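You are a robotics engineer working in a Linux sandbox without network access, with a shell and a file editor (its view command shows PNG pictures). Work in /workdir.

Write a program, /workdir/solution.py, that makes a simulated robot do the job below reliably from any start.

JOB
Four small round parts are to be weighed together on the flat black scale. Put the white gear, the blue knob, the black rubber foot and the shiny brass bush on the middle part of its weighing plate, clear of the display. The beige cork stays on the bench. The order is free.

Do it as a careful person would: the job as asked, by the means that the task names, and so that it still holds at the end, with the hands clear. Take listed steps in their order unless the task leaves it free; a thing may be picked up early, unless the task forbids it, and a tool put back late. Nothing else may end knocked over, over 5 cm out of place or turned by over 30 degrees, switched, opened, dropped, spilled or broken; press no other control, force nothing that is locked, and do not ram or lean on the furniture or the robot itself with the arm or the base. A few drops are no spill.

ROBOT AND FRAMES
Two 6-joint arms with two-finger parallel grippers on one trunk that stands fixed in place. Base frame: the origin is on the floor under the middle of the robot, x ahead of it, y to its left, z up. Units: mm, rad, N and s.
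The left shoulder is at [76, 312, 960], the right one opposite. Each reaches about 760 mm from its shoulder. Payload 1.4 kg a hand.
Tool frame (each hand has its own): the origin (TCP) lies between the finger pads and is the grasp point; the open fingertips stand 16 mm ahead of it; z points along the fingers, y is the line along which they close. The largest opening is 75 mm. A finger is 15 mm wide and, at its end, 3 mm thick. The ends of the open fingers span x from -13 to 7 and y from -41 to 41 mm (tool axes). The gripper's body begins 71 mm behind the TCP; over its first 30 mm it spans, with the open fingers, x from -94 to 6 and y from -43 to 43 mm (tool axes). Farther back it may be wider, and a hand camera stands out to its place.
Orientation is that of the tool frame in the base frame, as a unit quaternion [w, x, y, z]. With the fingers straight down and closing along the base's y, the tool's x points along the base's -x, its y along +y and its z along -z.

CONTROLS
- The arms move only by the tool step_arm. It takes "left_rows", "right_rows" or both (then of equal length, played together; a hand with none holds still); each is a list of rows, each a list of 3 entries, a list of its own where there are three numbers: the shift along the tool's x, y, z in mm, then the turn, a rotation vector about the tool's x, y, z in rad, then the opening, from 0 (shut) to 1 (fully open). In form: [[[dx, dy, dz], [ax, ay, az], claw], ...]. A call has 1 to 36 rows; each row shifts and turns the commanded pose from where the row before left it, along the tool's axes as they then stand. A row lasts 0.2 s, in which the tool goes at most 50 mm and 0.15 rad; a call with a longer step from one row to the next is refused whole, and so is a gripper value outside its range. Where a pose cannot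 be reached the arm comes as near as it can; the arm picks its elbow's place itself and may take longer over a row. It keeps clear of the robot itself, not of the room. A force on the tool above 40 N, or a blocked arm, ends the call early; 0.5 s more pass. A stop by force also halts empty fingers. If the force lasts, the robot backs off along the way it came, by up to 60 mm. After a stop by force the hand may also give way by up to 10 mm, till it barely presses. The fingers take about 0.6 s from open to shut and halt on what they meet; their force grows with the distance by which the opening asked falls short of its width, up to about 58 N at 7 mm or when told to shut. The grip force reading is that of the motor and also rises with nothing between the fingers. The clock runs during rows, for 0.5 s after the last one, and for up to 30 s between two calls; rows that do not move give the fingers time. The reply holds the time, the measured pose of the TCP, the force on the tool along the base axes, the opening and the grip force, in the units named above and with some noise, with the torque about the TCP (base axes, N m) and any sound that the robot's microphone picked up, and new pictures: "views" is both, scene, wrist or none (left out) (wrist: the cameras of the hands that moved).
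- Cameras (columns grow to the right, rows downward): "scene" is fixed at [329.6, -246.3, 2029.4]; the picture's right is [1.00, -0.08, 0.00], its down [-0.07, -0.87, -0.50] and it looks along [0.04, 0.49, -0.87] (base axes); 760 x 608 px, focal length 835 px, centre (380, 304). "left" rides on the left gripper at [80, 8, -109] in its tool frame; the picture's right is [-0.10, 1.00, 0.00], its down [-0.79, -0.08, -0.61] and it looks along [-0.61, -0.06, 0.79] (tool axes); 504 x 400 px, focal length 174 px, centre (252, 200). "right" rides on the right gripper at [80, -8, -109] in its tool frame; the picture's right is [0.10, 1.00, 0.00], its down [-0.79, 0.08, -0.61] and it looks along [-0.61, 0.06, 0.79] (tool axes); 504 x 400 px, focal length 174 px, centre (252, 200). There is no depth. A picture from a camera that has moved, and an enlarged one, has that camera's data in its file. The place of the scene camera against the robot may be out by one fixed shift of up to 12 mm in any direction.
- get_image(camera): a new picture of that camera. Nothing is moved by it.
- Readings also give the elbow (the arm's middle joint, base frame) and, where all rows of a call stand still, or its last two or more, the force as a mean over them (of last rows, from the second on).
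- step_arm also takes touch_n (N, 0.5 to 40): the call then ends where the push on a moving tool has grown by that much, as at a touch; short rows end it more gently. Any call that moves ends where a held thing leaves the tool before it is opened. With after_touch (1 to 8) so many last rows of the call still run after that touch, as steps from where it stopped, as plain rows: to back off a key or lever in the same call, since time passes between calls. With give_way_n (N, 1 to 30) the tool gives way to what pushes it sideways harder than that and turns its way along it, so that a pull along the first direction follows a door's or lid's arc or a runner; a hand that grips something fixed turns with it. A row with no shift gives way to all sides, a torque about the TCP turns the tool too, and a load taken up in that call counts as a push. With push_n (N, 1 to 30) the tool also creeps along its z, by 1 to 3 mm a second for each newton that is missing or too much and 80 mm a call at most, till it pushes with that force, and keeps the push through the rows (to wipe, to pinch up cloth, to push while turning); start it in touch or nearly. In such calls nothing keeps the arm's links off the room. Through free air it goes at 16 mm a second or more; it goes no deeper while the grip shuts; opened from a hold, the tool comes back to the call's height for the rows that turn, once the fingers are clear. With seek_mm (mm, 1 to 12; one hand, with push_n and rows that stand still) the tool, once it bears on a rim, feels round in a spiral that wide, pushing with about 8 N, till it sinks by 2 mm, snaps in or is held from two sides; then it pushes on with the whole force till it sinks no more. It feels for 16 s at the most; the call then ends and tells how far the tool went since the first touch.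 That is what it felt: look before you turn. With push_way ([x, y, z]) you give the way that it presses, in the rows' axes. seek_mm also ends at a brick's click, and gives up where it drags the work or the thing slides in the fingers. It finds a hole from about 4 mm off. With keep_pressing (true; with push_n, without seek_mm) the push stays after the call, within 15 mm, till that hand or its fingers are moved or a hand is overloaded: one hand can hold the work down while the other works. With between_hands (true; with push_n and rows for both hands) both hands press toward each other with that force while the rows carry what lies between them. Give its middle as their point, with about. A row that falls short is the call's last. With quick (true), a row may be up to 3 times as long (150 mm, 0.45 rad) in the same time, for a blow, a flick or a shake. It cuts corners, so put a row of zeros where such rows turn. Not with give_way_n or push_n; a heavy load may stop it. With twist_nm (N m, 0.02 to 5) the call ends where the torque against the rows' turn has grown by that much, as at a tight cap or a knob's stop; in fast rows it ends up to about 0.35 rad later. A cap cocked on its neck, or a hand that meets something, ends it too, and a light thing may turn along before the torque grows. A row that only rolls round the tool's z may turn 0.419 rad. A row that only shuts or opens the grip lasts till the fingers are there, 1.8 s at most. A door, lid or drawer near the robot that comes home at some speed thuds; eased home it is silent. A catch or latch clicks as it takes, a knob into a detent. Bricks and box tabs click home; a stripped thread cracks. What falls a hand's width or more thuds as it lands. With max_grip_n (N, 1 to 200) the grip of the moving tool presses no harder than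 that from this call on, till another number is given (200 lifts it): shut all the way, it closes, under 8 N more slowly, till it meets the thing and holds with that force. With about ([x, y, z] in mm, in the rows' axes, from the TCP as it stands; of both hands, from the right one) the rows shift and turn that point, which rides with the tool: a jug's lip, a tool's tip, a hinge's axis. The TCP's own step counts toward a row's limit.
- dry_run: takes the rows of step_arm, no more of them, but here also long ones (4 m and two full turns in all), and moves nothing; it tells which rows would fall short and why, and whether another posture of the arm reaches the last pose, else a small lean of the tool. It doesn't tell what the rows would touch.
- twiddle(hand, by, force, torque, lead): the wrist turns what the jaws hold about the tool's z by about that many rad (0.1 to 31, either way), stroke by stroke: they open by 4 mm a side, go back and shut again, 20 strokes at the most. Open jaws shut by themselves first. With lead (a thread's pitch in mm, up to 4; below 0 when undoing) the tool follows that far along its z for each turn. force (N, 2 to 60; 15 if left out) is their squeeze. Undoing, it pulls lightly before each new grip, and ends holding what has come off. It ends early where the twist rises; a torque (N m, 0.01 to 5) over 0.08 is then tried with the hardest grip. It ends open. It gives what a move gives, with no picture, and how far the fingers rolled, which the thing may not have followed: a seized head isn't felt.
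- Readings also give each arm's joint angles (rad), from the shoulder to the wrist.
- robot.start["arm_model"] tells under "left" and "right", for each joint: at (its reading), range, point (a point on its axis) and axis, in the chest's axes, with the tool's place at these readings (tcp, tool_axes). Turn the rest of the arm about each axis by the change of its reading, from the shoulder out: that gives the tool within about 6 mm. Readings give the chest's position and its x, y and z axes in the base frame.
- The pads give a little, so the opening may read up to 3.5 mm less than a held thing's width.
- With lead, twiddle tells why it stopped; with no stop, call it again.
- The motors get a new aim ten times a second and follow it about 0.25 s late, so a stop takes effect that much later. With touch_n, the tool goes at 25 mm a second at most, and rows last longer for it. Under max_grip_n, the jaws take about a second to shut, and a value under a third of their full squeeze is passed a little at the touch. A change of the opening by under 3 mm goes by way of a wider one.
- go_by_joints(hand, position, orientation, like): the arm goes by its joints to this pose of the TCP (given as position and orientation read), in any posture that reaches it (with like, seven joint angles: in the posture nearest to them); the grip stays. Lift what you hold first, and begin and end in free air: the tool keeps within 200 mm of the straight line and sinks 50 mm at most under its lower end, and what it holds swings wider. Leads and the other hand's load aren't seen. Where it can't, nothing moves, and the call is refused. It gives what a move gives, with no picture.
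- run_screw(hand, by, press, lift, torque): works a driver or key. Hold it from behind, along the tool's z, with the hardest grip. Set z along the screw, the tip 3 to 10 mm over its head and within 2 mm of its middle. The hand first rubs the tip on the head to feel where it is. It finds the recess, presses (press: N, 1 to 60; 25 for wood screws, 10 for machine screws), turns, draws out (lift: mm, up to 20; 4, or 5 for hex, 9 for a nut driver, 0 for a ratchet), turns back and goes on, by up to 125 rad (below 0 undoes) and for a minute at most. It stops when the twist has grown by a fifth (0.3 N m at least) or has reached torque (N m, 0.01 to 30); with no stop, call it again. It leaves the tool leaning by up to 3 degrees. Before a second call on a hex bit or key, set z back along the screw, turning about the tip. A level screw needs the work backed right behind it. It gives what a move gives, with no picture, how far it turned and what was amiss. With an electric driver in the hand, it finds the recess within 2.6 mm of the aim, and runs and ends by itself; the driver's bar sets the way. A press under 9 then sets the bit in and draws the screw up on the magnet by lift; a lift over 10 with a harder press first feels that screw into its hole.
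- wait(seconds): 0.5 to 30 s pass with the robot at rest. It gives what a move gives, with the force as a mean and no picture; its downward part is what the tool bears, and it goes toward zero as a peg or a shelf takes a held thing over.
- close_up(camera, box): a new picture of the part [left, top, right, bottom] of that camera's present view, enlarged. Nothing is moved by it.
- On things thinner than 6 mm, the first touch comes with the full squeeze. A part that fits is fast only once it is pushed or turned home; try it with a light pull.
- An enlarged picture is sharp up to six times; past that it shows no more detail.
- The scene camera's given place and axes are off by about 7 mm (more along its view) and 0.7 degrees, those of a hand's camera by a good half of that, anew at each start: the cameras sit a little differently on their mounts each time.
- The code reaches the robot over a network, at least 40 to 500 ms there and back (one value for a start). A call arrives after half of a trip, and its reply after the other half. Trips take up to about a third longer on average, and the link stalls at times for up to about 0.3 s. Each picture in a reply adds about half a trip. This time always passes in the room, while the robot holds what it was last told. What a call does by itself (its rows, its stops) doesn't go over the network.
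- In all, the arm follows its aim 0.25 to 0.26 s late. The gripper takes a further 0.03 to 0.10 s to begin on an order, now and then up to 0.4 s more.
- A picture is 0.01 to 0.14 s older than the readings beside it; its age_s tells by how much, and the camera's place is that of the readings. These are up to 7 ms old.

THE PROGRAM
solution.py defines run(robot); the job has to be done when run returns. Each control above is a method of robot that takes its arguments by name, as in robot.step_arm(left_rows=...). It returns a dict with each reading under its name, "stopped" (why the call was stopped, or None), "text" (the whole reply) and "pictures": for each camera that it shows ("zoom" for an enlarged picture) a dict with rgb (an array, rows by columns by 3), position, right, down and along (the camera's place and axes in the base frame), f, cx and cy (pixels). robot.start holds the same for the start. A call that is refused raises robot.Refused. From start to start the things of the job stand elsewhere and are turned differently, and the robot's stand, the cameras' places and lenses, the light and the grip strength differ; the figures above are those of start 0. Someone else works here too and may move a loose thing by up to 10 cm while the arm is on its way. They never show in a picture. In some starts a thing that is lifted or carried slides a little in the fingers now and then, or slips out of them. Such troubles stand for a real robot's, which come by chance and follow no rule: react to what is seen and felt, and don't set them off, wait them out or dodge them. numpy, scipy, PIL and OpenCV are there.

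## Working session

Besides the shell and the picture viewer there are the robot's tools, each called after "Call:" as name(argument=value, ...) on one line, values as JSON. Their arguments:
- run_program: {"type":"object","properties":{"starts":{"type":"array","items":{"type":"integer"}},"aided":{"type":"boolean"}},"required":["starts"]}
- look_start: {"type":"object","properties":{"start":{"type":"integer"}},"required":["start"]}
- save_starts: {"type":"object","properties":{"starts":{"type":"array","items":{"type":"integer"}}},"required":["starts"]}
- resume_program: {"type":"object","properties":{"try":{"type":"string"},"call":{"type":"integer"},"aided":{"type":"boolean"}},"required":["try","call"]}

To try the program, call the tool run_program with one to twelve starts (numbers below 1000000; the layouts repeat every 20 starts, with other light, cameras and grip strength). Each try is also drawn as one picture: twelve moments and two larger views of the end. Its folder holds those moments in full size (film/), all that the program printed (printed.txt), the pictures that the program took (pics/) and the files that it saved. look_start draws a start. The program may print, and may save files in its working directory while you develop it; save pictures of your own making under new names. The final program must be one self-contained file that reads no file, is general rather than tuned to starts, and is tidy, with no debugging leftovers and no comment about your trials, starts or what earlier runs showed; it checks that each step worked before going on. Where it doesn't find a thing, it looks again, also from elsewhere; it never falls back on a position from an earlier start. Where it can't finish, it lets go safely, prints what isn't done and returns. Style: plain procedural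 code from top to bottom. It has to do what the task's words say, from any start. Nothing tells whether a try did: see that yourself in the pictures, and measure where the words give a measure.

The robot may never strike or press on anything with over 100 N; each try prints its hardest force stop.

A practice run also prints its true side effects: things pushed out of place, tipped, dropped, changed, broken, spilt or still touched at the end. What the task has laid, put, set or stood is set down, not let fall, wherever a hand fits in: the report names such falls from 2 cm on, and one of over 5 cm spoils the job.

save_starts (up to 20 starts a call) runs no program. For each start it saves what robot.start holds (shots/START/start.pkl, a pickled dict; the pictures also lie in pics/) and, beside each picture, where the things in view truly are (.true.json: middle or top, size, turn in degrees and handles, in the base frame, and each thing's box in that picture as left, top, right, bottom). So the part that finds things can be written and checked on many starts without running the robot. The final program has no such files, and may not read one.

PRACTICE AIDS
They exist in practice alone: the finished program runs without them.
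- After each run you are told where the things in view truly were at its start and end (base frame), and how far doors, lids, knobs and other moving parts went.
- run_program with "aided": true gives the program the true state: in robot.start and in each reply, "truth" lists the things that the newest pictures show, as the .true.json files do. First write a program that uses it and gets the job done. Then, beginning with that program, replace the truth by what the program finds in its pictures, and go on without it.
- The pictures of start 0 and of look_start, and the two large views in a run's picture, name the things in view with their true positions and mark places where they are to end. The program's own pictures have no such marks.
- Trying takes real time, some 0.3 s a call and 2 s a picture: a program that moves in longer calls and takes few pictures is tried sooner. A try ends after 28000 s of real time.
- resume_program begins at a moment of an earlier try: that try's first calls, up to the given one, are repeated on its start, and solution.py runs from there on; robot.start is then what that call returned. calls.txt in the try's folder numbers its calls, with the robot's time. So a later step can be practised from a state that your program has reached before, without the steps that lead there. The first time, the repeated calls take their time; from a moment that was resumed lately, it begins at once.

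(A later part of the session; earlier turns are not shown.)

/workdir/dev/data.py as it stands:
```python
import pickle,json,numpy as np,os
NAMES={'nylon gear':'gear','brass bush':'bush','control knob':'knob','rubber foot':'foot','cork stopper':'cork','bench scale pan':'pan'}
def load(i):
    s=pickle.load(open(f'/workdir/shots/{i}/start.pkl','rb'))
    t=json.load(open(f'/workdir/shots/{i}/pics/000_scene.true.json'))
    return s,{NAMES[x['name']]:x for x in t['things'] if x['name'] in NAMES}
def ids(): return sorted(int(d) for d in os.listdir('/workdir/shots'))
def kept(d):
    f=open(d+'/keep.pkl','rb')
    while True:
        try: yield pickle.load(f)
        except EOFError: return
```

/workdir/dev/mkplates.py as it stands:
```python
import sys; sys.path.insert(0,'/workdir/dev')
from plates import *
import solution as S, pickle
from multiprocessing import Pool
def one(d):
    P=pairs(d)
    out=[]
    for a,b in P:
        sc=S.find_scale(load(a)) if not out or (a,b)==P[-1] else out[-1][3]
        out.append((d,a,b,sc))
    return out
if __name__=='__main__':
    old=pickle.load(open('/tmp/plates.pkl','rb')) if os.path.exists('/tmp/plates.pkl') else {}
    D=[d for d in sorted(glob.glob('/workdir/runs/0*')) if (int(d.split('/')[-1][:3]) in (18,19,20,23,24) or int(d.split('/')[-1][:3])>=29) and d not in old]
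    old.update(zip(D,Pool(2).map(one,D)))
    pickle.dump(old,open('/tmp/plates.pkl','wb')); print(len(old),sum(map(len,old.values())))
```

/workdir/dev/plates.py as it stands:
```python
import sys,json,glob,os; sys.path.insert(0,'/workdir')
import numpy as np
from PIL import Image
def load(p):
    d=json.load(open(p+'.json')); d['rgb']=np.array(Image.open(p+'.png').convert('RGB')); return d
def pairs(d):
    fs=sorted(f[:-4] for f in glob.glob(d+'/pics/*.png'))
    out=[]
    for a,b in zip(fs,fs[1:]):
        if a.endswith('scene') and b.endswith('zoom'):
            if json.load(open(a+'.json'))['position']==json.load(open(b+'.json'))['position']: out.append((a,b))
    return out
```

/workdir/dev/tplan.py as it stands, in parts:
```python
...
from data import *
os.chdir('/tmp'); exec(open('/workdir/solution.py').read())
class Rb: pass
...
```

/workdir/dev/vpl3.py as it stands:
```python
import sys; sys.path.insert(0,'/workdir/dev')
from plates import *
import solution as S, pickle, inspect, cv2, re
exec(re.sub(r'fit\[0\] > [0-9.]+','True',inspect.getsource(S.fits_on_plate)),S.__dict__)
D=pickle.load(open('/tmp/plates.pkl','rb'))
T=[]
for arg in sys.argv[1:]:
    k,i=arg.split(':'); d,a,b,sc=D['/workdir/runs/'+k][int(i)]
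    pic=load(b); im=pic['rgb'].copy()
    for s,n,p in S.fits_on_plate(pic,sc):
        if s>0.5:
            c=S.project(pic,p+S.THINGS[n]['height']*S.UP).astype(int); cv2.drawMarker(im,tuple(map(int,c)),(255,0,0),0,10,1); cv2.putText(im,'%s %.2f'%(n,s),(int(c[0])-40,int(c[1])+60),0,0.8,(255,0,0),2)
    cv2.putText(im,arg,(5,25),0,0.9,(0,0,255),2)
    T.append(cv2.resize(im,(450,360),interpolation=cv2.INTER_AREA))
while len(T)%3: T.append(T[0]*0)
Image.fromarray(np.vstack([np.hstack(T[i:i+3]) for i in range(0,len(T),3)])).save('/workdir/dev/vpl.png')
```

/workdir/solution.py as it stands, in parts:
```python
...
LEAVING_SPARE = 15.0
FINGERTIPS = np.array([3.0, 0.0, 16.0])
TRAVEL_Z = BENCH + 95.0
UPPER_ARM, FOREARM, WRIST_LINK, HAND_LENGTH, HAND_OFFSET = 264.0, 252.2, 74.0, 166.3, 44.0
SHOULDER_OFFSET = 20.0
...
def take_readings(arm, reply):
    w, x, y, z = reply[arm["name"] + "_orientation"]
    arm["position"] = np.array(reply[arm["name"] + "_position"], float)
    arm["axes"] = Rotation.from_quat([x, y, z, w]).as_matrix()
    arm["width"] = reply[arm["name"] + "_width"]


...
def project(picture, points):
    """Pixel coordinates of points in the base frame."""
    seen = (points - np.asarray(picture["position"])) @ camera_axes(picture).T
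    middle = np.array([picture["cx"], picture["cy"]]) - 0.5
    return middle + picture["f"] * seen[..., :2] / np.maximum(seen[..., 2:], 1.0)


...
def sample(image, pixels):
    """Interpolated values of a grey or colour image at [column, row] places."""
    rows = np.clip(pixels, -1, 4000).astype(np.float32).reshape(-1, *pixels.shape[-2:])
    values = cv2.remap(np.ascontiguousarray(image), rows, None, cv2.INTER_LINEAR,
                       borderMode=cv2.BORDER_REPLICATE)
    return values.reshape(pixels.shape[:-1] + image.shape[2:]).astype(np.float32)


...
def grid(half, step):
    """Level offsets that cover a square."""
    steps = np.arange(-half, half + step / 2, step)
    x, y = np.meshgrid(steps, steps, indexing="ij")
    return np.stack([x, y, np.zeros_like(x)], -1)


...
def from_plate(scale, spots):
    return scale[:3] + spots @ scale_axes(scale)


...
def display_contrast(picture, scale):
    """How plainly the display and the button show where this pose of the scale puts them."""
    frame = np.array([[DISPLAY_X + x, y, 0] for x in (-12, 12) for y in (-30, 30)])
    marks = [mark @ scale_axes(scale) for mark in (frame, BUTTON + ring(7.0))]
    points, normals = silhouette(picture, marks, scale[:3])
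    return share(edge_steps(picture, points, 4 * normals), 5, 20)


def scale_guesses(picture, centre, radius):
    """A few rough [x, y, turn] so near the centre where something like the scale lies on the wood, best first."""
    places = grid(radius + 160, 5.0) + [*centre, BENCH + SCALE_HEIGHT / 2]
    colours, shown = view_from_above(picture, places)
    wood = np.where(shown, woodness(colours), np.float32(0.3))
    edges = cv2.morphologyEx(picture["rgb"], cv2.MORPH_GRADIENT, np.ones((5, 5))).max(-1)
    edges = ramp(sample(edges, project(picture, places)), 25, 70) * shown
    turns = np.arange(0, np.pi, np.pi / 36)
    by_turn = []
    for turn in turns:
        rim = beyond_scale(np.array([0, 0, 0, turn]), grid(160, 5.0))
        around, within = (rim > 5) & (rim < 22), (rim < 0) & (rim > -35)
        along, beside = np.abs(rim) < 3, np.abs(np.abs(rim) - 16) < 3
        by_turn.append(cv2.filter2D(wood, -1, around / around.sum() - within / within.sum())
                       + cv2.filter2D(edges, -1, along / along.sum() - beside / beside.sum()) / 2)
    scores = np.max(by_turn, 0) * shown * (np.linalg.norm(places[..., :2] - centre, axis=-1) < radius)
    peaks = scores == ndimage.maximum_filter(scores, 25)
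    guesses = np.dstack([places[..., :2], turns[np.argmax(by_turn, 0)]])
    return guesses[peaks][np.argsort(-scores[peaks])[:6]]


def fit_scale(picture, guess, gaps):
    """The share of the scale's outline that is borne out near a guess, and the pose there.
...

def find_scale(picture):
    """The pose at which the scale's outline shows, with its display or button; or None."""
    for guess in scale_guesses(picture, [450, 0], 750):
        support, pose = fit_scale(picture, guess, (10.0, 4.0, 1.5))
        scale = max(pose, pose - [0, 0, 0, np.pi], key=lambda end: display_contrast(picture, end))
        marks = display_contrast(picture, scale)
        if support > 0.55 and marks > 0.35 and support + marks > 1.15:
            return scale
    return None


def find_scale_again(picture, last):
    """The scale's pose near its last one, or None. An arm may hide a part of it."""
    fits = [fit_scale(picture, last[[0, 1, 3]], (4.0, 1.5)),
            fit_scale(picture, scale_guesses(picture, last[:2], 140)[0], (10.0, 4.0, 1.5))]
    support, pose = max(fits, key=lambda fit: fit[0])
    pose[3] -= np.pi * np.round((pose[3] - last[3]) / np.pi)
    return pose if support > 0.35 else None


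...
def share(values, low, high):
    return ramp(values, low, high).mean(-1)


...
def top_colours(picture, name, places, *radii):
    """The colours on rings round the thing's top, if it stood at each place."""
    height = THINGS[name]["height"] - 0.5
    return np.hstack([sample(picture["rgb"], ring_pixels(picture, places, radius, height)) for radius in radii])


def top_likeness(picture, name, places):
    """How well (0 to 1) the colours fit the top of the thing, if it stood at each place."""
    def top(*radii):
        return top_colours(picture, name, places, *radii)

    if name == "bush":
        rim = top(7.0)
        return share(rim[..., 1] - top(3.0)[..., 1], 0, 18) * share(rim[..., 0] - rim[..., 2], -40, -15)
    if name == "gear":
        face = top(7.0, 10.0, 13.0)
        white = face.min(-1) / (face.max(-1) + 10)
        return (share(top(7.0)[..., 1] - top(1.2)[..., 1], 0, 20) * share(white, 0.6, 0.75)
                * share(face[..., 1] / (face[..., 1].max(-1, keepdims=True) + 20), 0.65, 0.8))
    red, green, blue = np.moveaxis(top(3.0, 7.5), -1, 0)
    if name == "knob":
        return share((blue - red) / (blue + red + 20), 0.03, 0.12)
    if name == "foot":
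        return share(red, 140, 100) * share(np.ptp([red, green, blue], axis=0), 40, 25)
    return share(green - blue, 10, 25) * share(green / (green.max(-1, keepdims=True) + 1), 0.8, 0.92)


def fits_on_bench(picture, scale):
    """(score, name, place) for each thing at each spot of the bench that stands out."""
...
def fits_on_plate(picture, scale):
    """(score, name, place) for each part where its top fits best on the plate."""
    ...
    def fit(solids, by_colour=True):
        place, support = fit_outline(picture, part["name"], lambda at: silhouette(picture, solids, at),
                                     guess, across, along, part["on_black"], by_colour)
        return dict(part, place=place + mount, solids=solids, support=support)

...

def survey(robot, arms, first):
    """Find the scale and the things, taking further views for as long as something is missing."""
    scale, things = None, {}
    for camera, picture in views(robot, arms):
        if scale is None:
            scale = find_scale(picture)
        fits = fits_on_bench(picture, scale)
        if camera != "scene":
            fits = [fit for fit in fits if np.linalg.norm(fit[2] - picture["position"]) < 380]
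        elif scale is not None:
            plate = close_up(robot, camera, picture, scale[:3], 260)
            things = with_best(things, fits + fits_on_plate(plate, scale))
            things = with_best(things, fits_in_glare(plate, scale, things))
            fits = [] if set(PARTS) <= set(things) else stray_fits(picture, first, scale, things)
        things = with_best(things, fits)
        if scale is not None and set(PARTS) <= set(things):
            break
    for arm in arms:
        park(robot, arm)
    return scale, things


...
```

View /workdir/dev/vpl.png

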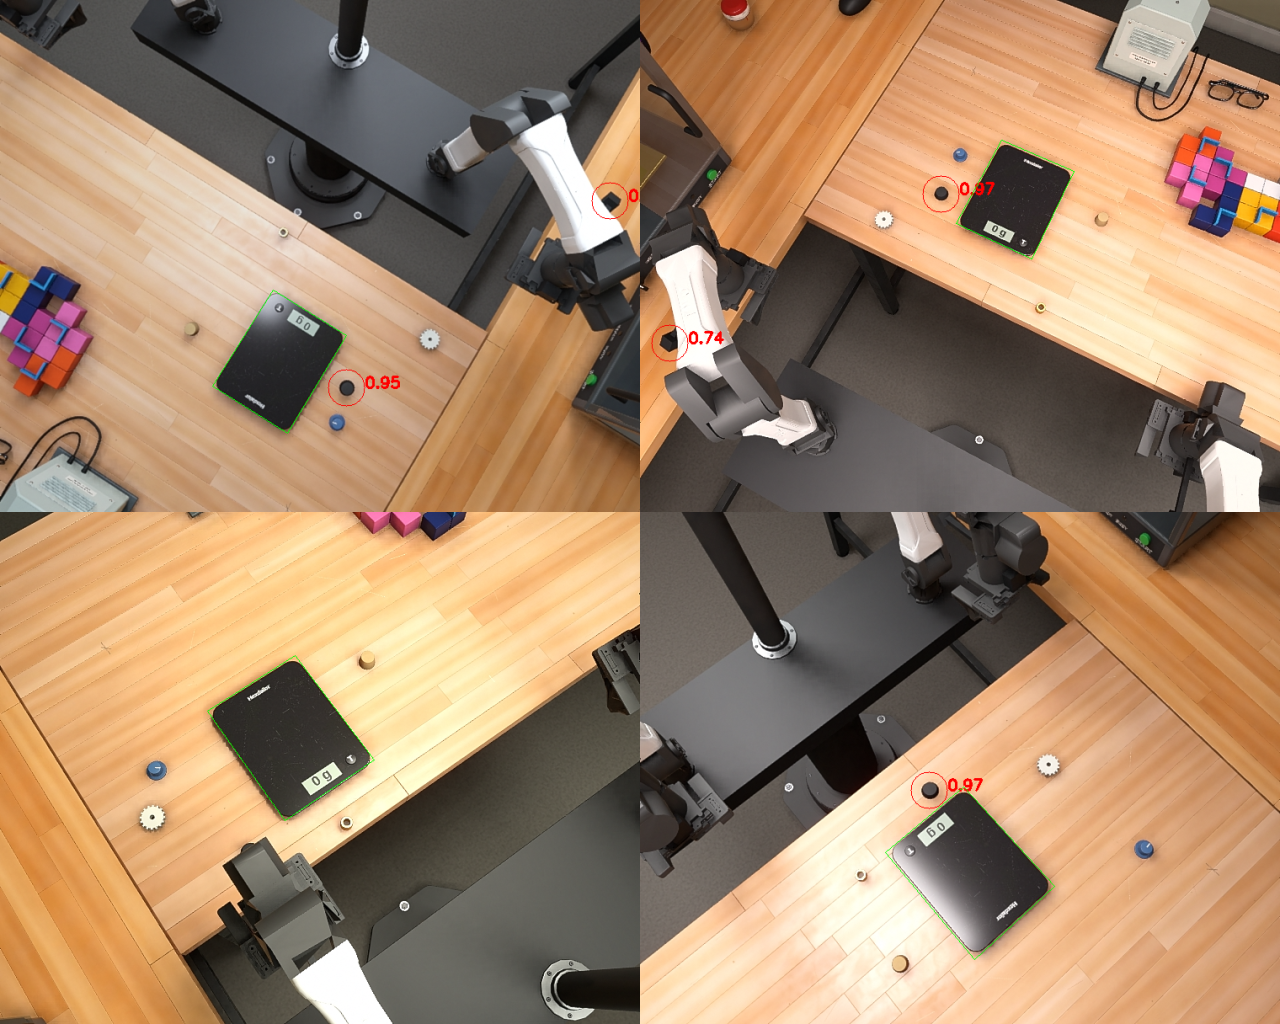

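```bash
cd /workdir && python - <<'E'
s=open('solution.py').read()
def rep(a,b):
    global s
    assert s.count(a)==1,a
    s=s.replace(a,b)
rep('''        marks = display_contrast(picture, scale)
        if support > 0.55 and marks > 0.35 and support + marks > 1.15:
''','''        if support > 0.62 and display_contrast(picture, scale) > 0.35:
''')
rep('''FINGERTIPS = np.array([3.0, 0.0, 16.0])
''','''FINGERTIPS = np.array([3.0, 0.0, 16.0])
HAND_CAMERA = np.array([85.0, 0.0, -116.0])
''')
rep('''def survey(robot, arms, first):''','''def behind_hand_camera(picture, place, arms):
    """Whether a hand's camera, which looks much like the foot, covers this place in the picture."""
    cameras = np.array([arm["position"] + arm["axes"] @ HAND_CAMERA for arm in arms])
    return np.linalg.norm(project(picture, cameras) - project(picture, place), axis=1).min() < 0.05 * picture["f"]


def survey(robot, arms, first):''')
rep('''        if camera != "scene":
            fits = [fit for fit in fits if np.linalg.norm(fit[2] - picture["position"]) < 380]
        elif scale is not None:
''','''        if camera == "scene":
            fits = [fit for fit in fits if not behind_hand_camera(picture, fit[2], arms)]
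        else:
            fits = [fit for fit in fits if np.linalg.norm(fit[2] - picture["position"]) < 380]
        if camera == "scene" and scale is not None:
''')
open('solution.py','w').write(s)
E
python - <<'E'
import sys,glob; sys.path.insert(0,'dev')
import data, plates, solution as S, numpy as np
for i in (224,237):
    s=data.load(i)[0]; pic=s['pictures']['scene']; arms=[dict(name=n) for n in ('left','right')]
    for a in arms: S.take_readings(a,s)
    cams=np.array([a["position"] + a["axes"] @ S.HAND_CAMERA for a in arms])
    print([(round(float(x),2),round(np.linalg.norm(S.project(pic,cams)-S.project(pic,p),axis=1).min()/pic['f'],3)) for x,n,p in S.fits_on_bench(pic,S.find_scale(pic)) if n=='foot'])
for f in sorted(glob.glob('runs/033_start168/pics/*_left.png')+glob.glob('runs/033_start168/pics/*_right.png'))[:8]:
    sc=S.find_scale(plates.load(f[:-4])); print(f[-13:],sc if sc is None else sc.round(2))
pic['rgb']=pic['rgb']*0; print(S.find_scale(pic),S.find_scale_again(pic,np.array([560,0,938,0.])))
E
awk 'length>120' solution.py
```

```text
[(0.84, np.float64(0.005)), (0.95, np.float64(0.568))]
[(0.97, np.float64(0.567)), (0.74, np.float64(0.018))]
/000_left.png None
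000_right.png None
/116_left.png None
/119_left.png [574.7  -86.48 938.     1.66]
/121_left.png None
125_right.png [ 5.7992e+02 -5.0640e+01  9.3800e+02 -6.0000e-02]
127_right.png [ 5.8623e+02 -6.0170e+01  9.3800e+02 -4.0000e-02]
130_right.png None
None None
```

Call:
run_program(starts=[314,348,26,210,341])

```text
start 314: the program ran to its end; ended at 396 s after 180 calls; force stops 0; side effects: none; picture: runs/039_start314/film.png
truly, at the start (base frame, mm): nylon gear middle [558.0, 303.0, 926.0], turned 36.0 degrees; bench scale pan top [678.0, -10.0, 938.0], turned -90.0 degrees; brass bush middle [518.0, -100.0, 929.0], turned 148.0 degrees; control knob middle [820.0, 299.0, 929.0], turned 3.0 degrees; rubber foot middle [446.0, -19.0, 927.0], turned 123.0 degrees; bench scale tare button middle [574.0, -65.0, 939.0], slid to -0.0 (shut 0.0, open 2.0); printer start button middle [410.0, 646.0, 967.0], slid to -0.0 (shut 0.0, open 3.0); printer heater dial middle [150.0, 641.0, 956.0], turned to 0.0 degrees (shut 0.0, open 90.0); cork stopper middle [700.0, -190.0, 931.0], turned -90.0 degrees; printer door middle [286.0, 643.0, 1170.0], turned to 0.0 degrees (shut 0.0, open 115.0)
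truly, at the end (base frame, mm): nylon gear middle [680.0, 16.0, 944.0], turned 20.0 degrees; bench scale pan top [678.0, -10.0, 938.0], turned -90.0 degrees; brass bush middle [642.0, -6.0, 947.0], turned 153.0 degrees; control knob middle [776.0, 299.0, 929.0], turned 3.0 degrees; rubber foot middle [639.0, -48.0, 945.0], turned 124.0 degrees; printer heater dial middle [150.0, 641.0, 956.0], turned to 0.0 degrees (shut 0.0, open 90.0); printer door middle [286.0, 643.0, 1170.0], turned to 0.0 degrees (shut 0.0, open 115.0); printer start button middle [410.0, 646.0, 967.0], slid to -0.0 (shut 0.0, open 3.0); bench scale tare button middle [574.0, -65.0, 939.0], slid to -0.0 (shut 0.0, open 2.0)
truly, parts that move: bench scale tare button slides from 0 (shut) to 2 (open) mm: -0 at the start, -0 to -0 on the way, -0 at the end; printer start button slides from 0 (shut) to 3 (open) mm: -0 at the start, -0 to -0 on the way, -0 at the end; printer heater dial turns from 0 (shut) to 90 (open) degrees: 0 at the start, 0 to 0 on the way, 0 at the end; printer door turns from 0 (shut) to 115 (open) degrees: 0 at the start, 0 to 0 on the way, 0 at the end; build plate slides from 0 (shut) to 200 (open) mm: -0 at the start, -0 to -0 on the way, -0 at the end; front case latch turns from 0 (shut) to 80 (open) degrees: 0 at the start, 0 to 0 on the way, 0 at the end
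The gear is 25 mm within the middle of the plate.
The knob is 15 mm within the middle of the plate.
Not done: the foot wasn't found.
The bush is 24 mm within the middle of the plate.

start 348: the program ran to its end; ended at 297 s after 151 calls; force stops 0; side effects: none; picture: runs/039_start348/film.png
truly, at the start (base frame, mm): nylon gear middle [526.0, 256.0, 926.0], turned -103.0 degrees; bench scale pan top [578.0, -50.0, 938.0], turned -90.0 degrees; brass bush middle [513.0, -162.0, 929.0], turned -81.0 degrees; control knob middle [636.0, 269.0, 929.0], turned 178.0 degrees; rubber foot middle [519.0, 126.0, 927.0], turned -26.0 degrees; printer door middle [186.0, 643.0, 1170.0], turned to 0.0 degrees (shut 0.0, open 115.0); printer heater dial middle [50.0, 641.0, 956.0], turned to 0.0 degrees (shut 0.0, open 90.0); bench scale tare button middle [474.0, -105.0, 939.0], slid to -0.0 (shut 0.0, open 2.0); cork stopper middle [600.0, -230.0, 931.0], turned -90.0 degrees; bench scale middle [560.0, -50.0, 929.0], turned -90.0 degrees
truly, at the end (base frame, mm): nylon gear middle [555.0, -80.0, 944.0], turned -117.0 degrees; bench scale pan top [578.0, -50.0, 938.0], turned -90.0 degrees; brass bush middle [617.0, -87.0, 947.0], turned -136.0 degrees; control knob middle [609.0, -17.0, 947.0], turned 166.0 degrees; rubber foot middle [545.0, -18.0, 945.0], turned -38.0 degrees; bench scale tare button middle [474.0, -105.0, 939.0], slid to -0.0 (shut 0.0, open 2.0); cork stopper middle [600.0, -230.0, 931.0], turned -90.0 degrees; printer door middle [186.0, 643.0, 1170.0], turned to 0.0 degrees (shut 0.0, open 115.0); printer heater dial middle [50.0, 641.0, 956.0], turned to 0.0 degrees (shut 0.0, open 90.0); bench scale middle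 [560.0, -50.0, 929.0], turned -90.0 degrees
truly, parts that move: printer door turns from 0 (shut) to 115 (open) degrees: 0 at the start, 0 to 0 on the way, 0 at the end; printer heater dial turns from 0 (shut) to 90 (open) degrees: 0 at the start, 0 to 0 on the way, 0 at the end; bench scale tare button slides from 0 (shut) to 2 (open) mm: -0 at the start, -0 to -0 on the way, -0 at the end; front case latch turns from 0 (shut) to 80 (open) degrees: 0 at the start, 0 to 0 on the way, 0 at the end
The gear is 23 mm within the middle of the plate.
The knob is 20 mm within the middle of the plate.
The foot is 19 mm within the middle of the plate.
The bush is 23 mm within the middle of the plate.

start 26: the program ran to its end; ended at 284 s after 148 calls; force stops 0; side effects: none; picture: runs/039_start26/film.png
truly, at the start (base frame, mm): nylon gear middle [526.0, 377.0, 926.0], turned -169.0 degrees; bench scale pan top [530.0, 130.0, 938.0], turned -90.0 degrees; brass bush middle [348.0, 139.0, 929.0], turned -6.0 degrees; control knob middle [590.0, 333.0, 929.0], turned -129.0 degrees; rubber foot middle [396.0, 284.0, 927.0], turned 95.0 degrees; printer heater dial middle [50.0, 641.0, 956.0], turned to 0.0 degrees (shut 0.0, open 90.0); printer door middle [186.0, 643.0, 1170.0], turned to 0.0 degrees (shut 0.0, open 115.0); build plate middle [180.0, 851.0, 1018.0], slid to -0.0 (shut 0.0, open 200.0); filament printer middle [219.0, 840.0, 1171.0], turned 0.0 degrees; filament spool middle [407.0, 870.0, 1184.0], turned 0.0 degrees
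truly, at the end (base frame, mm): nylon gear middle [509.0, 155.0, 944.0], turned 134.0 degrees; bench scale pan top [530.0, 130.0, 938.0], turned -90.0 degrees; brass bush middle [571.0, 165.0, 947.0], turned -7.0 degrees; control knob middle [568.0, 110.0, 947.0], turned -139.0 degrees; rubber foot middle [501.0, 103.0, 945.0], turned 71.0 degrees; bench scale tare button middle [426.0, 75.0, 939.0], slid to -0.0 (shut 0.0, open 2.0); bench scale middle [512.0, 130.0, 929.0], turned -90.0 degrees; printer door middle [186.0, 643.0, 1170.0], turned to 0.0 degrees (shut 0.0, open 115.0); printer heater dial middle [50.0, 641.0, 956.0], turned to 0.0 degrees (shut 0.0, open 90.0); cork stopper middle [552.0, -50.0, 931.0], turned -90.0 degrees
truly, parts that move: printer heater dial turns from 0 (shut) to 90 (open) degrees: 0 at the start, 0 to 0 on the way, 0 at the end; printer door turns from 0 (shut) to 115 (open) degrees: 0 at the start, 0 to 0 on the way, 0 at the end; build plate slides from 0 (shut) to 200 (open) mm: -0 at the start, -0 to -0 on the way, -0 at the end; bench scale tare button slides from 0 (shut) to 2 (open) mm: -0 at the start, -0 to -0 on the way, -0 at the end
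The gear is 27 mm within the middle of the plate.
The knob is 18 mm within the middle of the plate.
The foot is 24 mm within the middle of the plate.
The bush is 23 mm within the middle of the plate.

start 210: the program ran to its end; ended at 284 s after 154 calls; force stops 0; side effects: none; picture: runs/039_start210/film.png
truly, at the start (base frame, mm): nylon gear middle [382.0, 384.0, 926.0], turned -129.0 degrees; bench scale pan top [578.0, 209.0, 938.0], turned -90.0 degrees; brass bush middle [379.0, 136.0, 929.0], turned -111.0 degrees; control knob middle [624.0, 362.0, 929.0], turned -40.0 degrees; rubber foot middle [348.0, 300.0, 927.0], turned 15.0 degrees; bench scale tare button middle [474.0, 154.0, 939.0], slid to -0.0 (shut 0.0, open 2.0); bench scale middle [560.0, 209.0, 929.0], turned -90.0 degrees; cork stopper middle [600.0, 29.0, 931.0], turned -90.0 degrees
truly, at the end (base frame, mm): nylon gear middle [566.0, 235.0, 944.0], turned -172.0 degrees; bench scale pan top [578.0, 209.0, 938.0], turned -90.0 degrees; brass bush middle [625.0, 247.0, 947.0], turned -96.0 degrees; control knob middle [612.0, 188.0, 947.0], turned -43.0 degrees; rubber foot middle [546.0, 183.0, 945.0], turned 1.0 degrees; bench scale tare button middle [474.0, 154.0, 939.0], slid to -0.0 (shut 0.0, open 2.0); bench scale middle [560.0, 209.0, 929.0], turned -90.0 degrees
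truly, parts that move: bench scale tare button slides from 0 (shut) to 2 (open) mm: -0 at the start, -0 to -0 on the way, -0 at the end
The gear is 30 mm within the middle of the plate.
The knob is 23 mm within the middle of the plate.
The foot is 19 mm within the middle of the plate.
The bush is 18 mm within the middle of the plate.

start 341: the program ran to its end; ended at 390 s after 159 calls; force stops 0; side effects: none; picture: runs/039_start341/film.png
truly, at the start (base frame, mm): nylon gear middle [395.0, 205.0, 926.0], turned -90.0 degrees; bench scale pan top [578.0, -18.0, 938.0], turned -90.0 degrees; brass bush middle [429.0, -183.0, 929.0], turned 174.0 degrees; control knob middle [613.0, 119.0, 929.0], turned -153.0 degrees; rubber foot middle [492.0, 149.0, 927.0], turned 23.0 degrees; printer door middle [186.0, 643.0, 1170.0], turned to 0.0 degrees (shut 0.0, open 115.0); bench scale tare button middle [474.0, -73.0, 939.0], slid to -0.0 (shut 0.0, open 2.0); bench scale middle [560.0, -18.0, 929.0], turned -90.0 degrees; printer heater dial middle [50.0, 641.0, 956.0], turned to 0.0 degrees (shut 0.0, open 90.0)
truly, at the end (base frame, mm): nylon gear middle [612.0, 5.0, 944.0], turned -104.0 degrees; bench scale pan top [578.0, -18.0, 938.0], turned -90.0 degrees; brass bush middle [607.0, -45.0, 947.0], turned -179.0 degrees; control knob middle [551.0, -56.0, 947.0], turned -141.0 degrees; rubber foot middle [548.0, 12.0, 945.0], turned 11.0 degrees; bench scale tare button middle [474.0, -73.0, 939.0], slid to -0.0 (shut 0.0, open 2.0); printer start button middle [310.0, 646.0, 967.0], slid to -0.0 (shut 0.0, open 3.0); printer door middle [186.0, 643.0, 1170.0], turned to 0.0 degrees (shut 0.0, open 115.0); cork stopper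 middle [600.0, -198.0, 931.0], turned -90.0 degrees; printer heater dial middle [50.0, 641.0, 956.0], turned to 0.0 degrees (shut 0.0, open 90.0); bench scale middle [560.0, -18.0, 929.0], turned -90.0 degrees
truly, parts that move: printer door turns from 0 (shut) to 115 (open) degrees: 0 at the start, 0 to 0 on the way, 0 at the end; bench scale tare button slides from 0 (shut) to 2 (open) mm: -0 at the start, -0 to -0 on the way, -0 at the end; printer heater dial turns from 0 (shut) to 90 (open) degrees: 0 at the start, 0 to 0 on the way, 0 at the end; printer start button slides from 0 (shut) to 3 (open) mm: -0 at the start, -0 to -0 on the way, -0 at the end; build plate slides from 0 (shut) to 200 (open) mm: -0 at the start, -0 to -0 on the way, -0 at the end
The gear is 16 mm within the middle of the plate.
The knob is 19 mm within the middle of the plate.
The foot is 20 mm within the middle of the plate.
The bush is 31 mm within the middle of the plate.
```

```bash
cd /workdir && python dev/mkplates.py && python dev/vpl3.py 039_start314:-1 038_start302:-1 038_start215:-1 && python - <<'E'
import sys,pickle; sys.path.insert(0,'dev')
from plates import *
import solution as S
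D=pickle.load(open('/tmp/plates.pkl','rb'))
for k in ('039_start314','038_start314','038_start302','038_start215','038_start68','039_start348','038_start168','018_start108','039_start26','033_start160','018_start107'):
    d,a,b,sc=D['/workdir/runs/'+k][-1]; pl=load(b)
    F=S.fits_on_plate(pl,sc); bg=np.median(S.sample(pl['rgb'],S.project(pl,S.from_plate(sc,S.grid(70,5.).reshape(-1,3)))),0)
    print(k,bg,[(n,round(float(s),2),np.median(S.top_colours(pl,n,p[None],3.,7.5)[0],0).astype(int).tolist()) for s,n,p in F if n in('knob','foot')], [(n,round(float(s),2)) for s,n,p in S.fits_on_bench(load(a),sc) if n!='cork'] if '314' in k else '')
E
```

```text
97 782
039_start314 [108. 131. 138.] [('knob', 0.94, [50, 62, 66]), ('foot', 0.92, [50, 62, 65])] [('knob', 0.93)]
038_start314 [118. 142. 150.] [('knob', 0.9, [48, 61, 64]), ('foot', 0.91, [49, 61, 64])] [('knob', 0.94)]
038_start302 [245. 246. 249.] [('knob', 0.91, [167, 194, 231]), ('foot', 0.93, [78, 80, 80])] 
038_start215 [191. 193. 195.] [('knob', 0.91, [123, 147, 181]), ('foot', 0.91, [56, 58, 59])] 
038_start68 [207. 209. 212.] [('knob', 0.9, [124, 145, 177]), ('foot', 0.92, [57, 58, 59])] 
039_start348 [196. 207. 221.] [('knob', 0.8, [165, 201, 240]), ('foot', 0.89, [91, 97, 100])] 
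038_start168 [246. 229. 225.] [('knob', 0.86, [155, 171, 205]), ('foot', 0.93, [85, 79, 76])] 
018_start108 [ 99. 108. 117.] [('knob', 0.91, [116, 155, 209]), ('foot', 0.9, [74, 78, 83])] 
039_start26 [177. 171. 175.] [('knob', 0.8, [134, 154, 192]), ('foot', 0.94, [76, 75, 76])] 
033_start160 [28. 22. 19.] [('knob', 0.89, [65, 87, 114]), ('foot', 0.87, [45, 40, 35])] 
018_start107 [33. 38. 42.] [('knob', 0.92, [82, 132, 196]), ('foot', 0.89, [54, 63, 68])] 
```

View /workdir/dev/vpl.png

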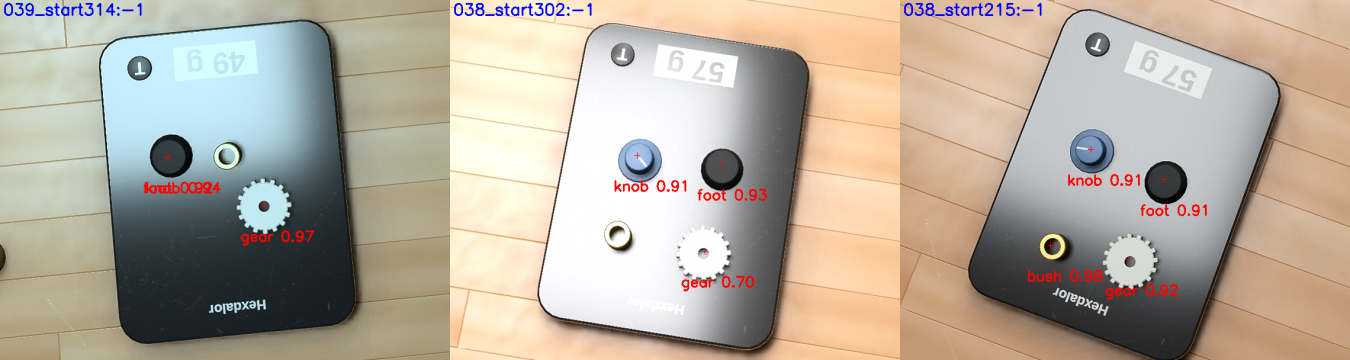

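```bash
cd /workdir && python - <<'E'
s=open('solution.py').read()
a='''        return share((blue - red) / (blue + red + 20), 0.03, 0.12)
'''
assert s.count(a)==1
s=s.replace(a,'''        return share((blue - red) / (blue + red + 20), 0.03, 0.12) * share(blue - green, 4, 14)
''')
open('solution.py','w').write(s)
E
python dev/tscene2.py 0 | head -20; python - <<'E'
import sys,glob; sys.path.insert(0,'dev')
import data, plates, solution as S, numpy as np
bg=[]
for i in data.ids():
    s,t=data.load(i)
    if 'knob' in t:
        l,tp,r,b=map(int,t['knob']['box']); c=s['pictures']['scene']['rgb'][max(tp,0):b,max(l,0):r].reshape(-1,3).astype(int); c=c[c[:,2]>c[:,0]]
        if len(c)>20: bg.append(np.percentile(c[:,2]-c[:,1],70))
print('knob b-g',np.sort(bg)[:6])
for d,c in (('033_start168',(560,-50)),('033_start162',(560,-7)),('039_start314',(660,-10))):
  for f in sorted(glob.glob(f'runs/{d}/pics/*_left.png')+glob.glob(f'runs/{d}/pics/*_right.png'))[2:8]:
    pic=plates.load(f[:-4]); sc=S.find_scale(pic)
    if sc is not None: print(f[-13:],(sc[:2]-c).round(),sc[3].round(2),'%.2f %.2f'%(S.fit_scale(pic,sc[[0,1,3]],(4.,1.5))[0],S.display_contrast(pic,sc)))
E
```

```text
10 44  gear:MISS 0.00/0.00 foot:MISS 0.00/0.00
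30 33  gear:ok 0.67/0.00
36 43  foot:ok 0.69/0.00
50 36  gear:MISS 0.00/0.00 foot:MISS 0.00/0.00
56 37  foot:MISS 0.00/0.00
58 57  gear:MISS 0.00/0.00 foot:MISS 0.00/0.00
70 35  gear:ok 0.70/0.00
210 133  gear:ok 0.71/0.00
224 39  foot:ok 0.95/0.84
230 30  gear:MISS 0.00/0.00
237 39  foot:ok 0.97/0.74
255 45  bush:ok 0.68/0.00
160 glare: [(8, 150), (11, 201), (26, 240), (59, 209), (68, 253), (210, 133), (215, 232), (232, 150), (288, 169), (295, 217), (302, 254), (348, 250), (355, 165)]
knob b-g [19. 26. 27. 27. 27. 27.]
/119_left.png [ 15. -36.] 1.66 0.66 0.84
125_right.png [20. -1.] -0.06 0.87 0.98
127_right.png [ 26. -10.] -0.04 0.79 0.76
126_right.png [19. 16.] -0.02 0.86 0.97
128_right.png [23. 18.] -0.01 0.81 0.96
/202_left.png [ 178. -228.] 1.02 0.75 0.99
210_right.png [-283.  684.] -1.76 0.64 0.99
```

```bash
cd /workdir && python - <<'E'
s=open('solution.py').read()
def rep(a,b):
    global s
    assert s.count(a)==1,a
    s=s.replace(a,b)
rep('''def find_scale(picture):
    """The pose at which the scale's outline shows, with its display or button; or None."""
    for guess in scale_guesses(picture, [450, 0], 750):
''','''def find_scale(picture, camera="scene"):
    """The pose at which the scale's outline shows, with its display or button; or None.

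    From a hand's low view, only a clear outline nearby counts.
    """
    centre, radius, least = ([450, 0], 750, 0.62) if camera == "scene" else (picture["position"][:2], 380, 0.8)
    for guess in scale_guesses(picture, centre, radius):
''')
rep("if support > 0.62 and display","if support > least and display")
rep("            scale = find_scale(picture)\n","            scale = find_scale(picture, camera)\n")
rep("    peaks = scores == ndimage.maximum_filter(scores, 25)\n","    peaks = (scores == ndimage.maximum_filter(scores, 25)) & (scores > 0)\n")
rep('''    fits = [fit_scale(picture, last[[0, 1, 3]], (4.0, 1.5)),
            fit_scale(picture, scale_guesses(picture, last[:2], 140)[0], (10.0, 4.0, 1.5))]
''','''    fits = [fit_scale(picture, last[[0, 1, 3]], (4.0, 1.5))]
    fits += [fit_scale(picture, guess, (10.0, 4.0, 1.5)) for guess in scale_guesses(picture, last[:2], 140)[:1]]
''')
open('solution.py','w').write(s)
E
cat > dev/thv.py <<'E'
import sys,glob,pickle; sys.path.insert(0,'/workdir/dev')
import plates, solution as S, numpy as np, cv2
from multiprocessing import Pool
D=pickle.load(open('/tmp/plates.pkl','rb'))
def one(d):
    out=[]
    for f in sorted(glob.glob(d+'/pics/*_left.png')+glob.glob(d+'/pics/*_right.png'))[2:8]:
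        sc=S.find_scale(plates.load(f[:-4]),'left')
        out.append(None if sc is None else ((sc-D[d][0][3])[[0,1,3]]).round(2).tolist())
    return d[-12:],out
if __name__=='__main__':
    cv2.setNumThreads(1)
    for r in Pool(2).map(one,list(D)):
        if r[1]: print(*r)
E
python dev/thv.py; awk 'length>120' solution.py
```

```text
033_start162 [None, None, None, [17.06, 12.06, -0.03], [20.46, 13.44, -0.01], None]
033_start168 [None, None, None, [16.24, 7.32, -0.05], None, None]
038_start348 [None, None, None, [14.72, -5.52, -0.06], None, None]
039_start314 [None, None, None, None, None, None]
```

Call:
run_program(starts=[314,295,288,232])

```text
start 314: the program ran to its end; ended at 456 s after 222 calls; force stops 0; side effects: none; picture: runs/040_start314/film.png
truly, at the start (base frame, mm): nylon gear middle [558.0, 303.0, 926.0], turned 36.0 degrees; bench scale pan top [678.0, -10.0, 938.0], turned -90.0 degrees; brass bush middle [518.0, -100.0, 929.0], turned 148.0 degrees; control knob middle [820.0, 299.0, 929.0], turned 3.0 degrees; rubber foot middle [446.0, -19.0, 927.0], turned 123.0 degrees; bench scale tare button middle [574.0, -65.0, 939.0], slid to -0.0 (shut 0.0, open 2.0); printer start button middle [410.0, 646.0, 967.0], slid to -0.0 (shut 0.0, open 3.0); printer heater dial middle [150.0, 641.0, 956.0], turned to 0.0 degrees (shut 0.0, open 90.0); cork stopper middle [700.0, -190.0, 931.0], turned -90.0 degrees; printer door middle [286.0, 643.0, 1170.0], turned to 0.0 degrees (shut 0.0, open 115.0)
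truly, at the end (base frame, mm): nylon gear middle [680.0, 17.0, 944.0], turned 20.0 degrees; bench scale pan top [678.0, -10.0, 938.0], turned -90.0 degrees; brass bush middle [642.0, -6.0, 947.0], turned 152.0 degrees; control knob middle [633.0, 35.0, 947.0], turned -33.0 degrees; rubber foot middle [641.0, -50.0, 945.0], turned 124.0 degrees; printer heater dial middle [150.0, 641.0, 956.0], turned to 0.0 degrees (shut 0.0, open 90.0); printer door middle [286.0, 643.0, 1170.0], turned to 0.0 degrees (shut 0.0, open 115.0); printer start button middle [410.0, 646.0, 967.0], slid to -0.0 (shut 0.0, open 3.0); bench scale tare button middle [574.0, -65.0, 939.0], slid to -0.0 (shut 0.0, open 2.0)
truly, parts that move: bench scale tare button slides from 0 (shut) to 2 (open) mm: -0 at the start, -0 to -0 on the way, -0 at the end; printer start button slides from 0 (shut) to 3 (open) mm: -0 at the start, -0 to -0 on the way, -0 at the end; printer heater dial turns from 0 (shut) to 90 (open) degrees: 0 at the start, 0 to 0 on the way, 0 at the end; printer door turns from 0 (shut) to 115 (open) degrees: 0 at the start, 0 to 0 on the way, 0 at the end
The gear is 25 mm within the middle of the plate.
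The knob is 9 mm within the middle of the plate.
The foot is 13 mm within the middle of the plate.
The bush is 26 mm within the middle of the plate.

start 295: the program ran to its end; ended at 324 s after 159 calls; force stops 0; side effects: none; picture: runs/040_start295/film.png
truly, at the start (base frame, mm): nylon gear middle [446.0, 337.0, 926.0], turned -120.0 degrees; bench scale pan top [578.0, -19.0, 938.0], turned -90.0 degrees; brass bush middle [341.0, -153.0, 929.0], turned -6.0 degrees; control knob middle [684.0, 288.0, 929.0], turned -43.0 degrees; rubber foot middle [540.0, 140.0, 927.0], turned 165.0 degrees; printer start button middle [310.0, 646.0, 967.0], slid to -0.0 (shut 0.0, open 3.0); printer door middle [186.0, 643.0, 1170.0], turned to 0.0 degrees (shut 0.0, open 115.0); filament printer middle [219.0, 840.0, 1171.0], turned 0.0 degrees; build plate middle [180.0, 851.0, 1018.0], slid to -0.0 (shut 0.0, open 200.0)
truly, at the end (base frame, mm): nylon gear middle [612.0, 9.0, 944.0], turned -168.0 degrees; bench scale pan top [578.0, -19.0, 938.0], turned -90.0 degrees; brass bush middle [608.0, -55.0, 947.0], turned -10.0 degrees; control knob middle [554.0, -50.0, 947.0], turned -77.0 degrees; rubber foot middle [551.0, 11.0, 945.0], turned 153.0 degrees; bench scale tare button middle [474.0, -74.0, 939.0], slid to -0.0 (shut 0.0, open 2.0); printer start button middle [310.0, 646.0, 967.0], slid to -0.0 (shut 0.0, open 3.0); printer door middle [186.0, 643.0, 1170.0], turned to 0.0 degrees (shut 0.0, open 115.0); cork stopper middle [600.0, -199.0, 931.0], turned -90.0 degrees; printer heater dial middle [50.0, 641.0, 956.0], turned to 0.0 degrees (shut 0.0, open 90.0); bench scale middle [560.0, -19.0, 929.0], turned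 -90.0 degrees
truly, parts that move: printer start button slides from 0 (shut) to 3 (open) mm: -0 at the start, -0 to -0 on the way, -0 at the end; printer door turns from 0 (shut) to 115 (open) degrees: 0 at the start, 0 to 0 on the way, 0 at the end; build plate slides from 0 (shut) to 200 (open) mm: -0 at the start, -0 to -0 on the way, -0 at the end; bench scale tare button slides from 0 (shut) to 2 (open) mm: -0 at the start, -0 to -0 on the way, -0 at the end; printer heater dial turns from 0 (shut) to 90 (open) degrees: 0 at the start, 0 to 0 on the way, 0 at the end
The gear is 20 mm within the middle of the plate.
The knob is 23 mm within the middle of the plate.
The foot is 24 mm within the middle of the plate.
The bush is 26 mm within the middle of the plate.

start 288: the program ran to its end; ended at 305 s after 156 calls; force stops 0; side effects: none; picture: runs/040_start288/film.png
truly, at the start (base frame, mm): nylon gear middle [526.0, 256.0, 926.0], turned -103.0 degrees; bench scale pan top [578.0, -50.0, 938.0], turned -90.0 degrees; brass bush middle [513.0, -162.0, 929.0], turned -81.0 degrees; control knob middle [636.0, 269.0, 929.0], turned 178.0 degrees; rubber foot middle [519.0, 126.0, 927.0], turned -26.0 degrees; printer start button middle [310.0, 646.0, 967.0], slid to -0.0 (shut 0.0, open 3.0); printer door middle [186.0, 643.0, 1170.0], turned to 0.0 degrees (shut 0.0, open 115.0); bench scale tare button middle [474.0, -105.0, 939.0], slid to -0.0 (shut 0.0, open 2.0); cork stopper middle [600.0, -230.0, 931.0], turned -90.0 degrees; bench scale middle [560.0, -50.0, 929.0], turned -90.0 degrees
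truly, at the end (base frame, mm): nylon gear middle [607.0, -21.0, 944.0], turned -125.0 degrees; bench scale pan top [578.0, -50.0, 938.0], turned -90.0 degrees; brass bush middle [609.0, -85.0, 947.0], turned -150.0 degrees; control knob middle [552.0, -79.0, 947.0], turned 159.0 degrees; rubber foot middle [552.0, -23.0, 945.0], turned -38.0 degrees; bench scale tare button middle [474.0, -105.0, 939.0], slid to -0.0 (shut 0.0, open 2.0); printer start button middle [310.0, 646.0, 967.0], slid to -0.0 (shut 0.0, open 3.0); cork stopper middle [600.0, -230.0, 931.0], turned -90.0 degrees; printer door middle [186.0, 643.0, 1170.0], turned to 0.0 degrees (shut 0.0, open 115.0); bench scale middle [560.0, -50.0, 929.0], turned -90.0 degrees
truly, parts that move: printer start button slides from 0 (shut) to 3 (open) mm: -0 at the start, -0 to -0 on the way, -0 at the end; printer door turns from 0 (shut) to 115 (open) degrees: 0 at the start, 0 to 0 on the way, 0 at the end; bench scale tare button slides from 0 (shut) to 2 (open) mm: -0 at the start, -0 to -0 on the way, -0 at the end; front case latch turns from 0 (shut) to 80 (open) degrees: 0 at the start, 0 to 0 on the way, 0 at the end
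The gear is 21 mm within the middle of the plate.
The knob is 25 mm within the middle of the plate.
The foot is 25 mm within the middle of the plate.
The bush is 26 mm within the middle of the plate.

start 232: the program ran to its end; ended at 387 s after 182 calls; force stops 0; side effects: none; picture: runs/040_start232/film.png
truly, at the start (base frame, mm): nylon gear middle [409.0, 452.0, 926.0], turned 33.0 degrees; bench scale pan top [578.0, 190.0, 938.0], turned -90.0 degrees; brass bush middle [340.0, 129.0, 929.0], turned 125.0 degrees; control knob middle [689.0, 494.0, 929.0], turned 17.0 degrees; rubber foot middle [519.0, 331.0, 927.0], turned 49.0 degrees; printer door middle [186.0, 843.0, 1170.0], turned to 0.0 degrees (shut 0.0, open 115.0); printer start button middle [310.0, 846.0, 967.0], slid to -0.0 (shut 0.0, open 3.0)
truly, at the end (base frame, mm): nylon gear middle [564.0, 221.0, 944.0], turned -19.0 degrees; bench scale pan top [578.0, 190.0, 938.0], turned -90.0 degrees; brass bush middle [554.0, 156.0, 947.0], turned 135.0 degrees; control knob middle [613.0, 163.0, 947.0], turned -12.0 degrees; rubber foot middle [615.0, 225.0, 945.0], turned 53.0 degrees; bench scale tare button middle [474.0, 135.0, 939.0], slid to -0.0 (shut 0.0, open 2.0); bench scale middle [560.0, 190.0, 929.0], turned -90.0 degrees
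truly, parts that move: printer door turns from 0 (shut) to 115 (open) degrees: 0 at the start, 0 to 0 on the way, 0 at the end; printer start button slides from 0 (shut) to 3 (open) mm: -0 at the start, -0 to -0 on the way, -0 at the end; bench scale tare button slides from 0 (shut) to 2 (open) mm: -0 at the start, -0 to -0 on the way, -0 at the end
The gear is 25 mm within the middle of the plate.
The knob is 23 mm within the middle of the plate.
The foot is 22 mm within the middle of the plate.
The bush is 25 mm within the middle of the plate.
```

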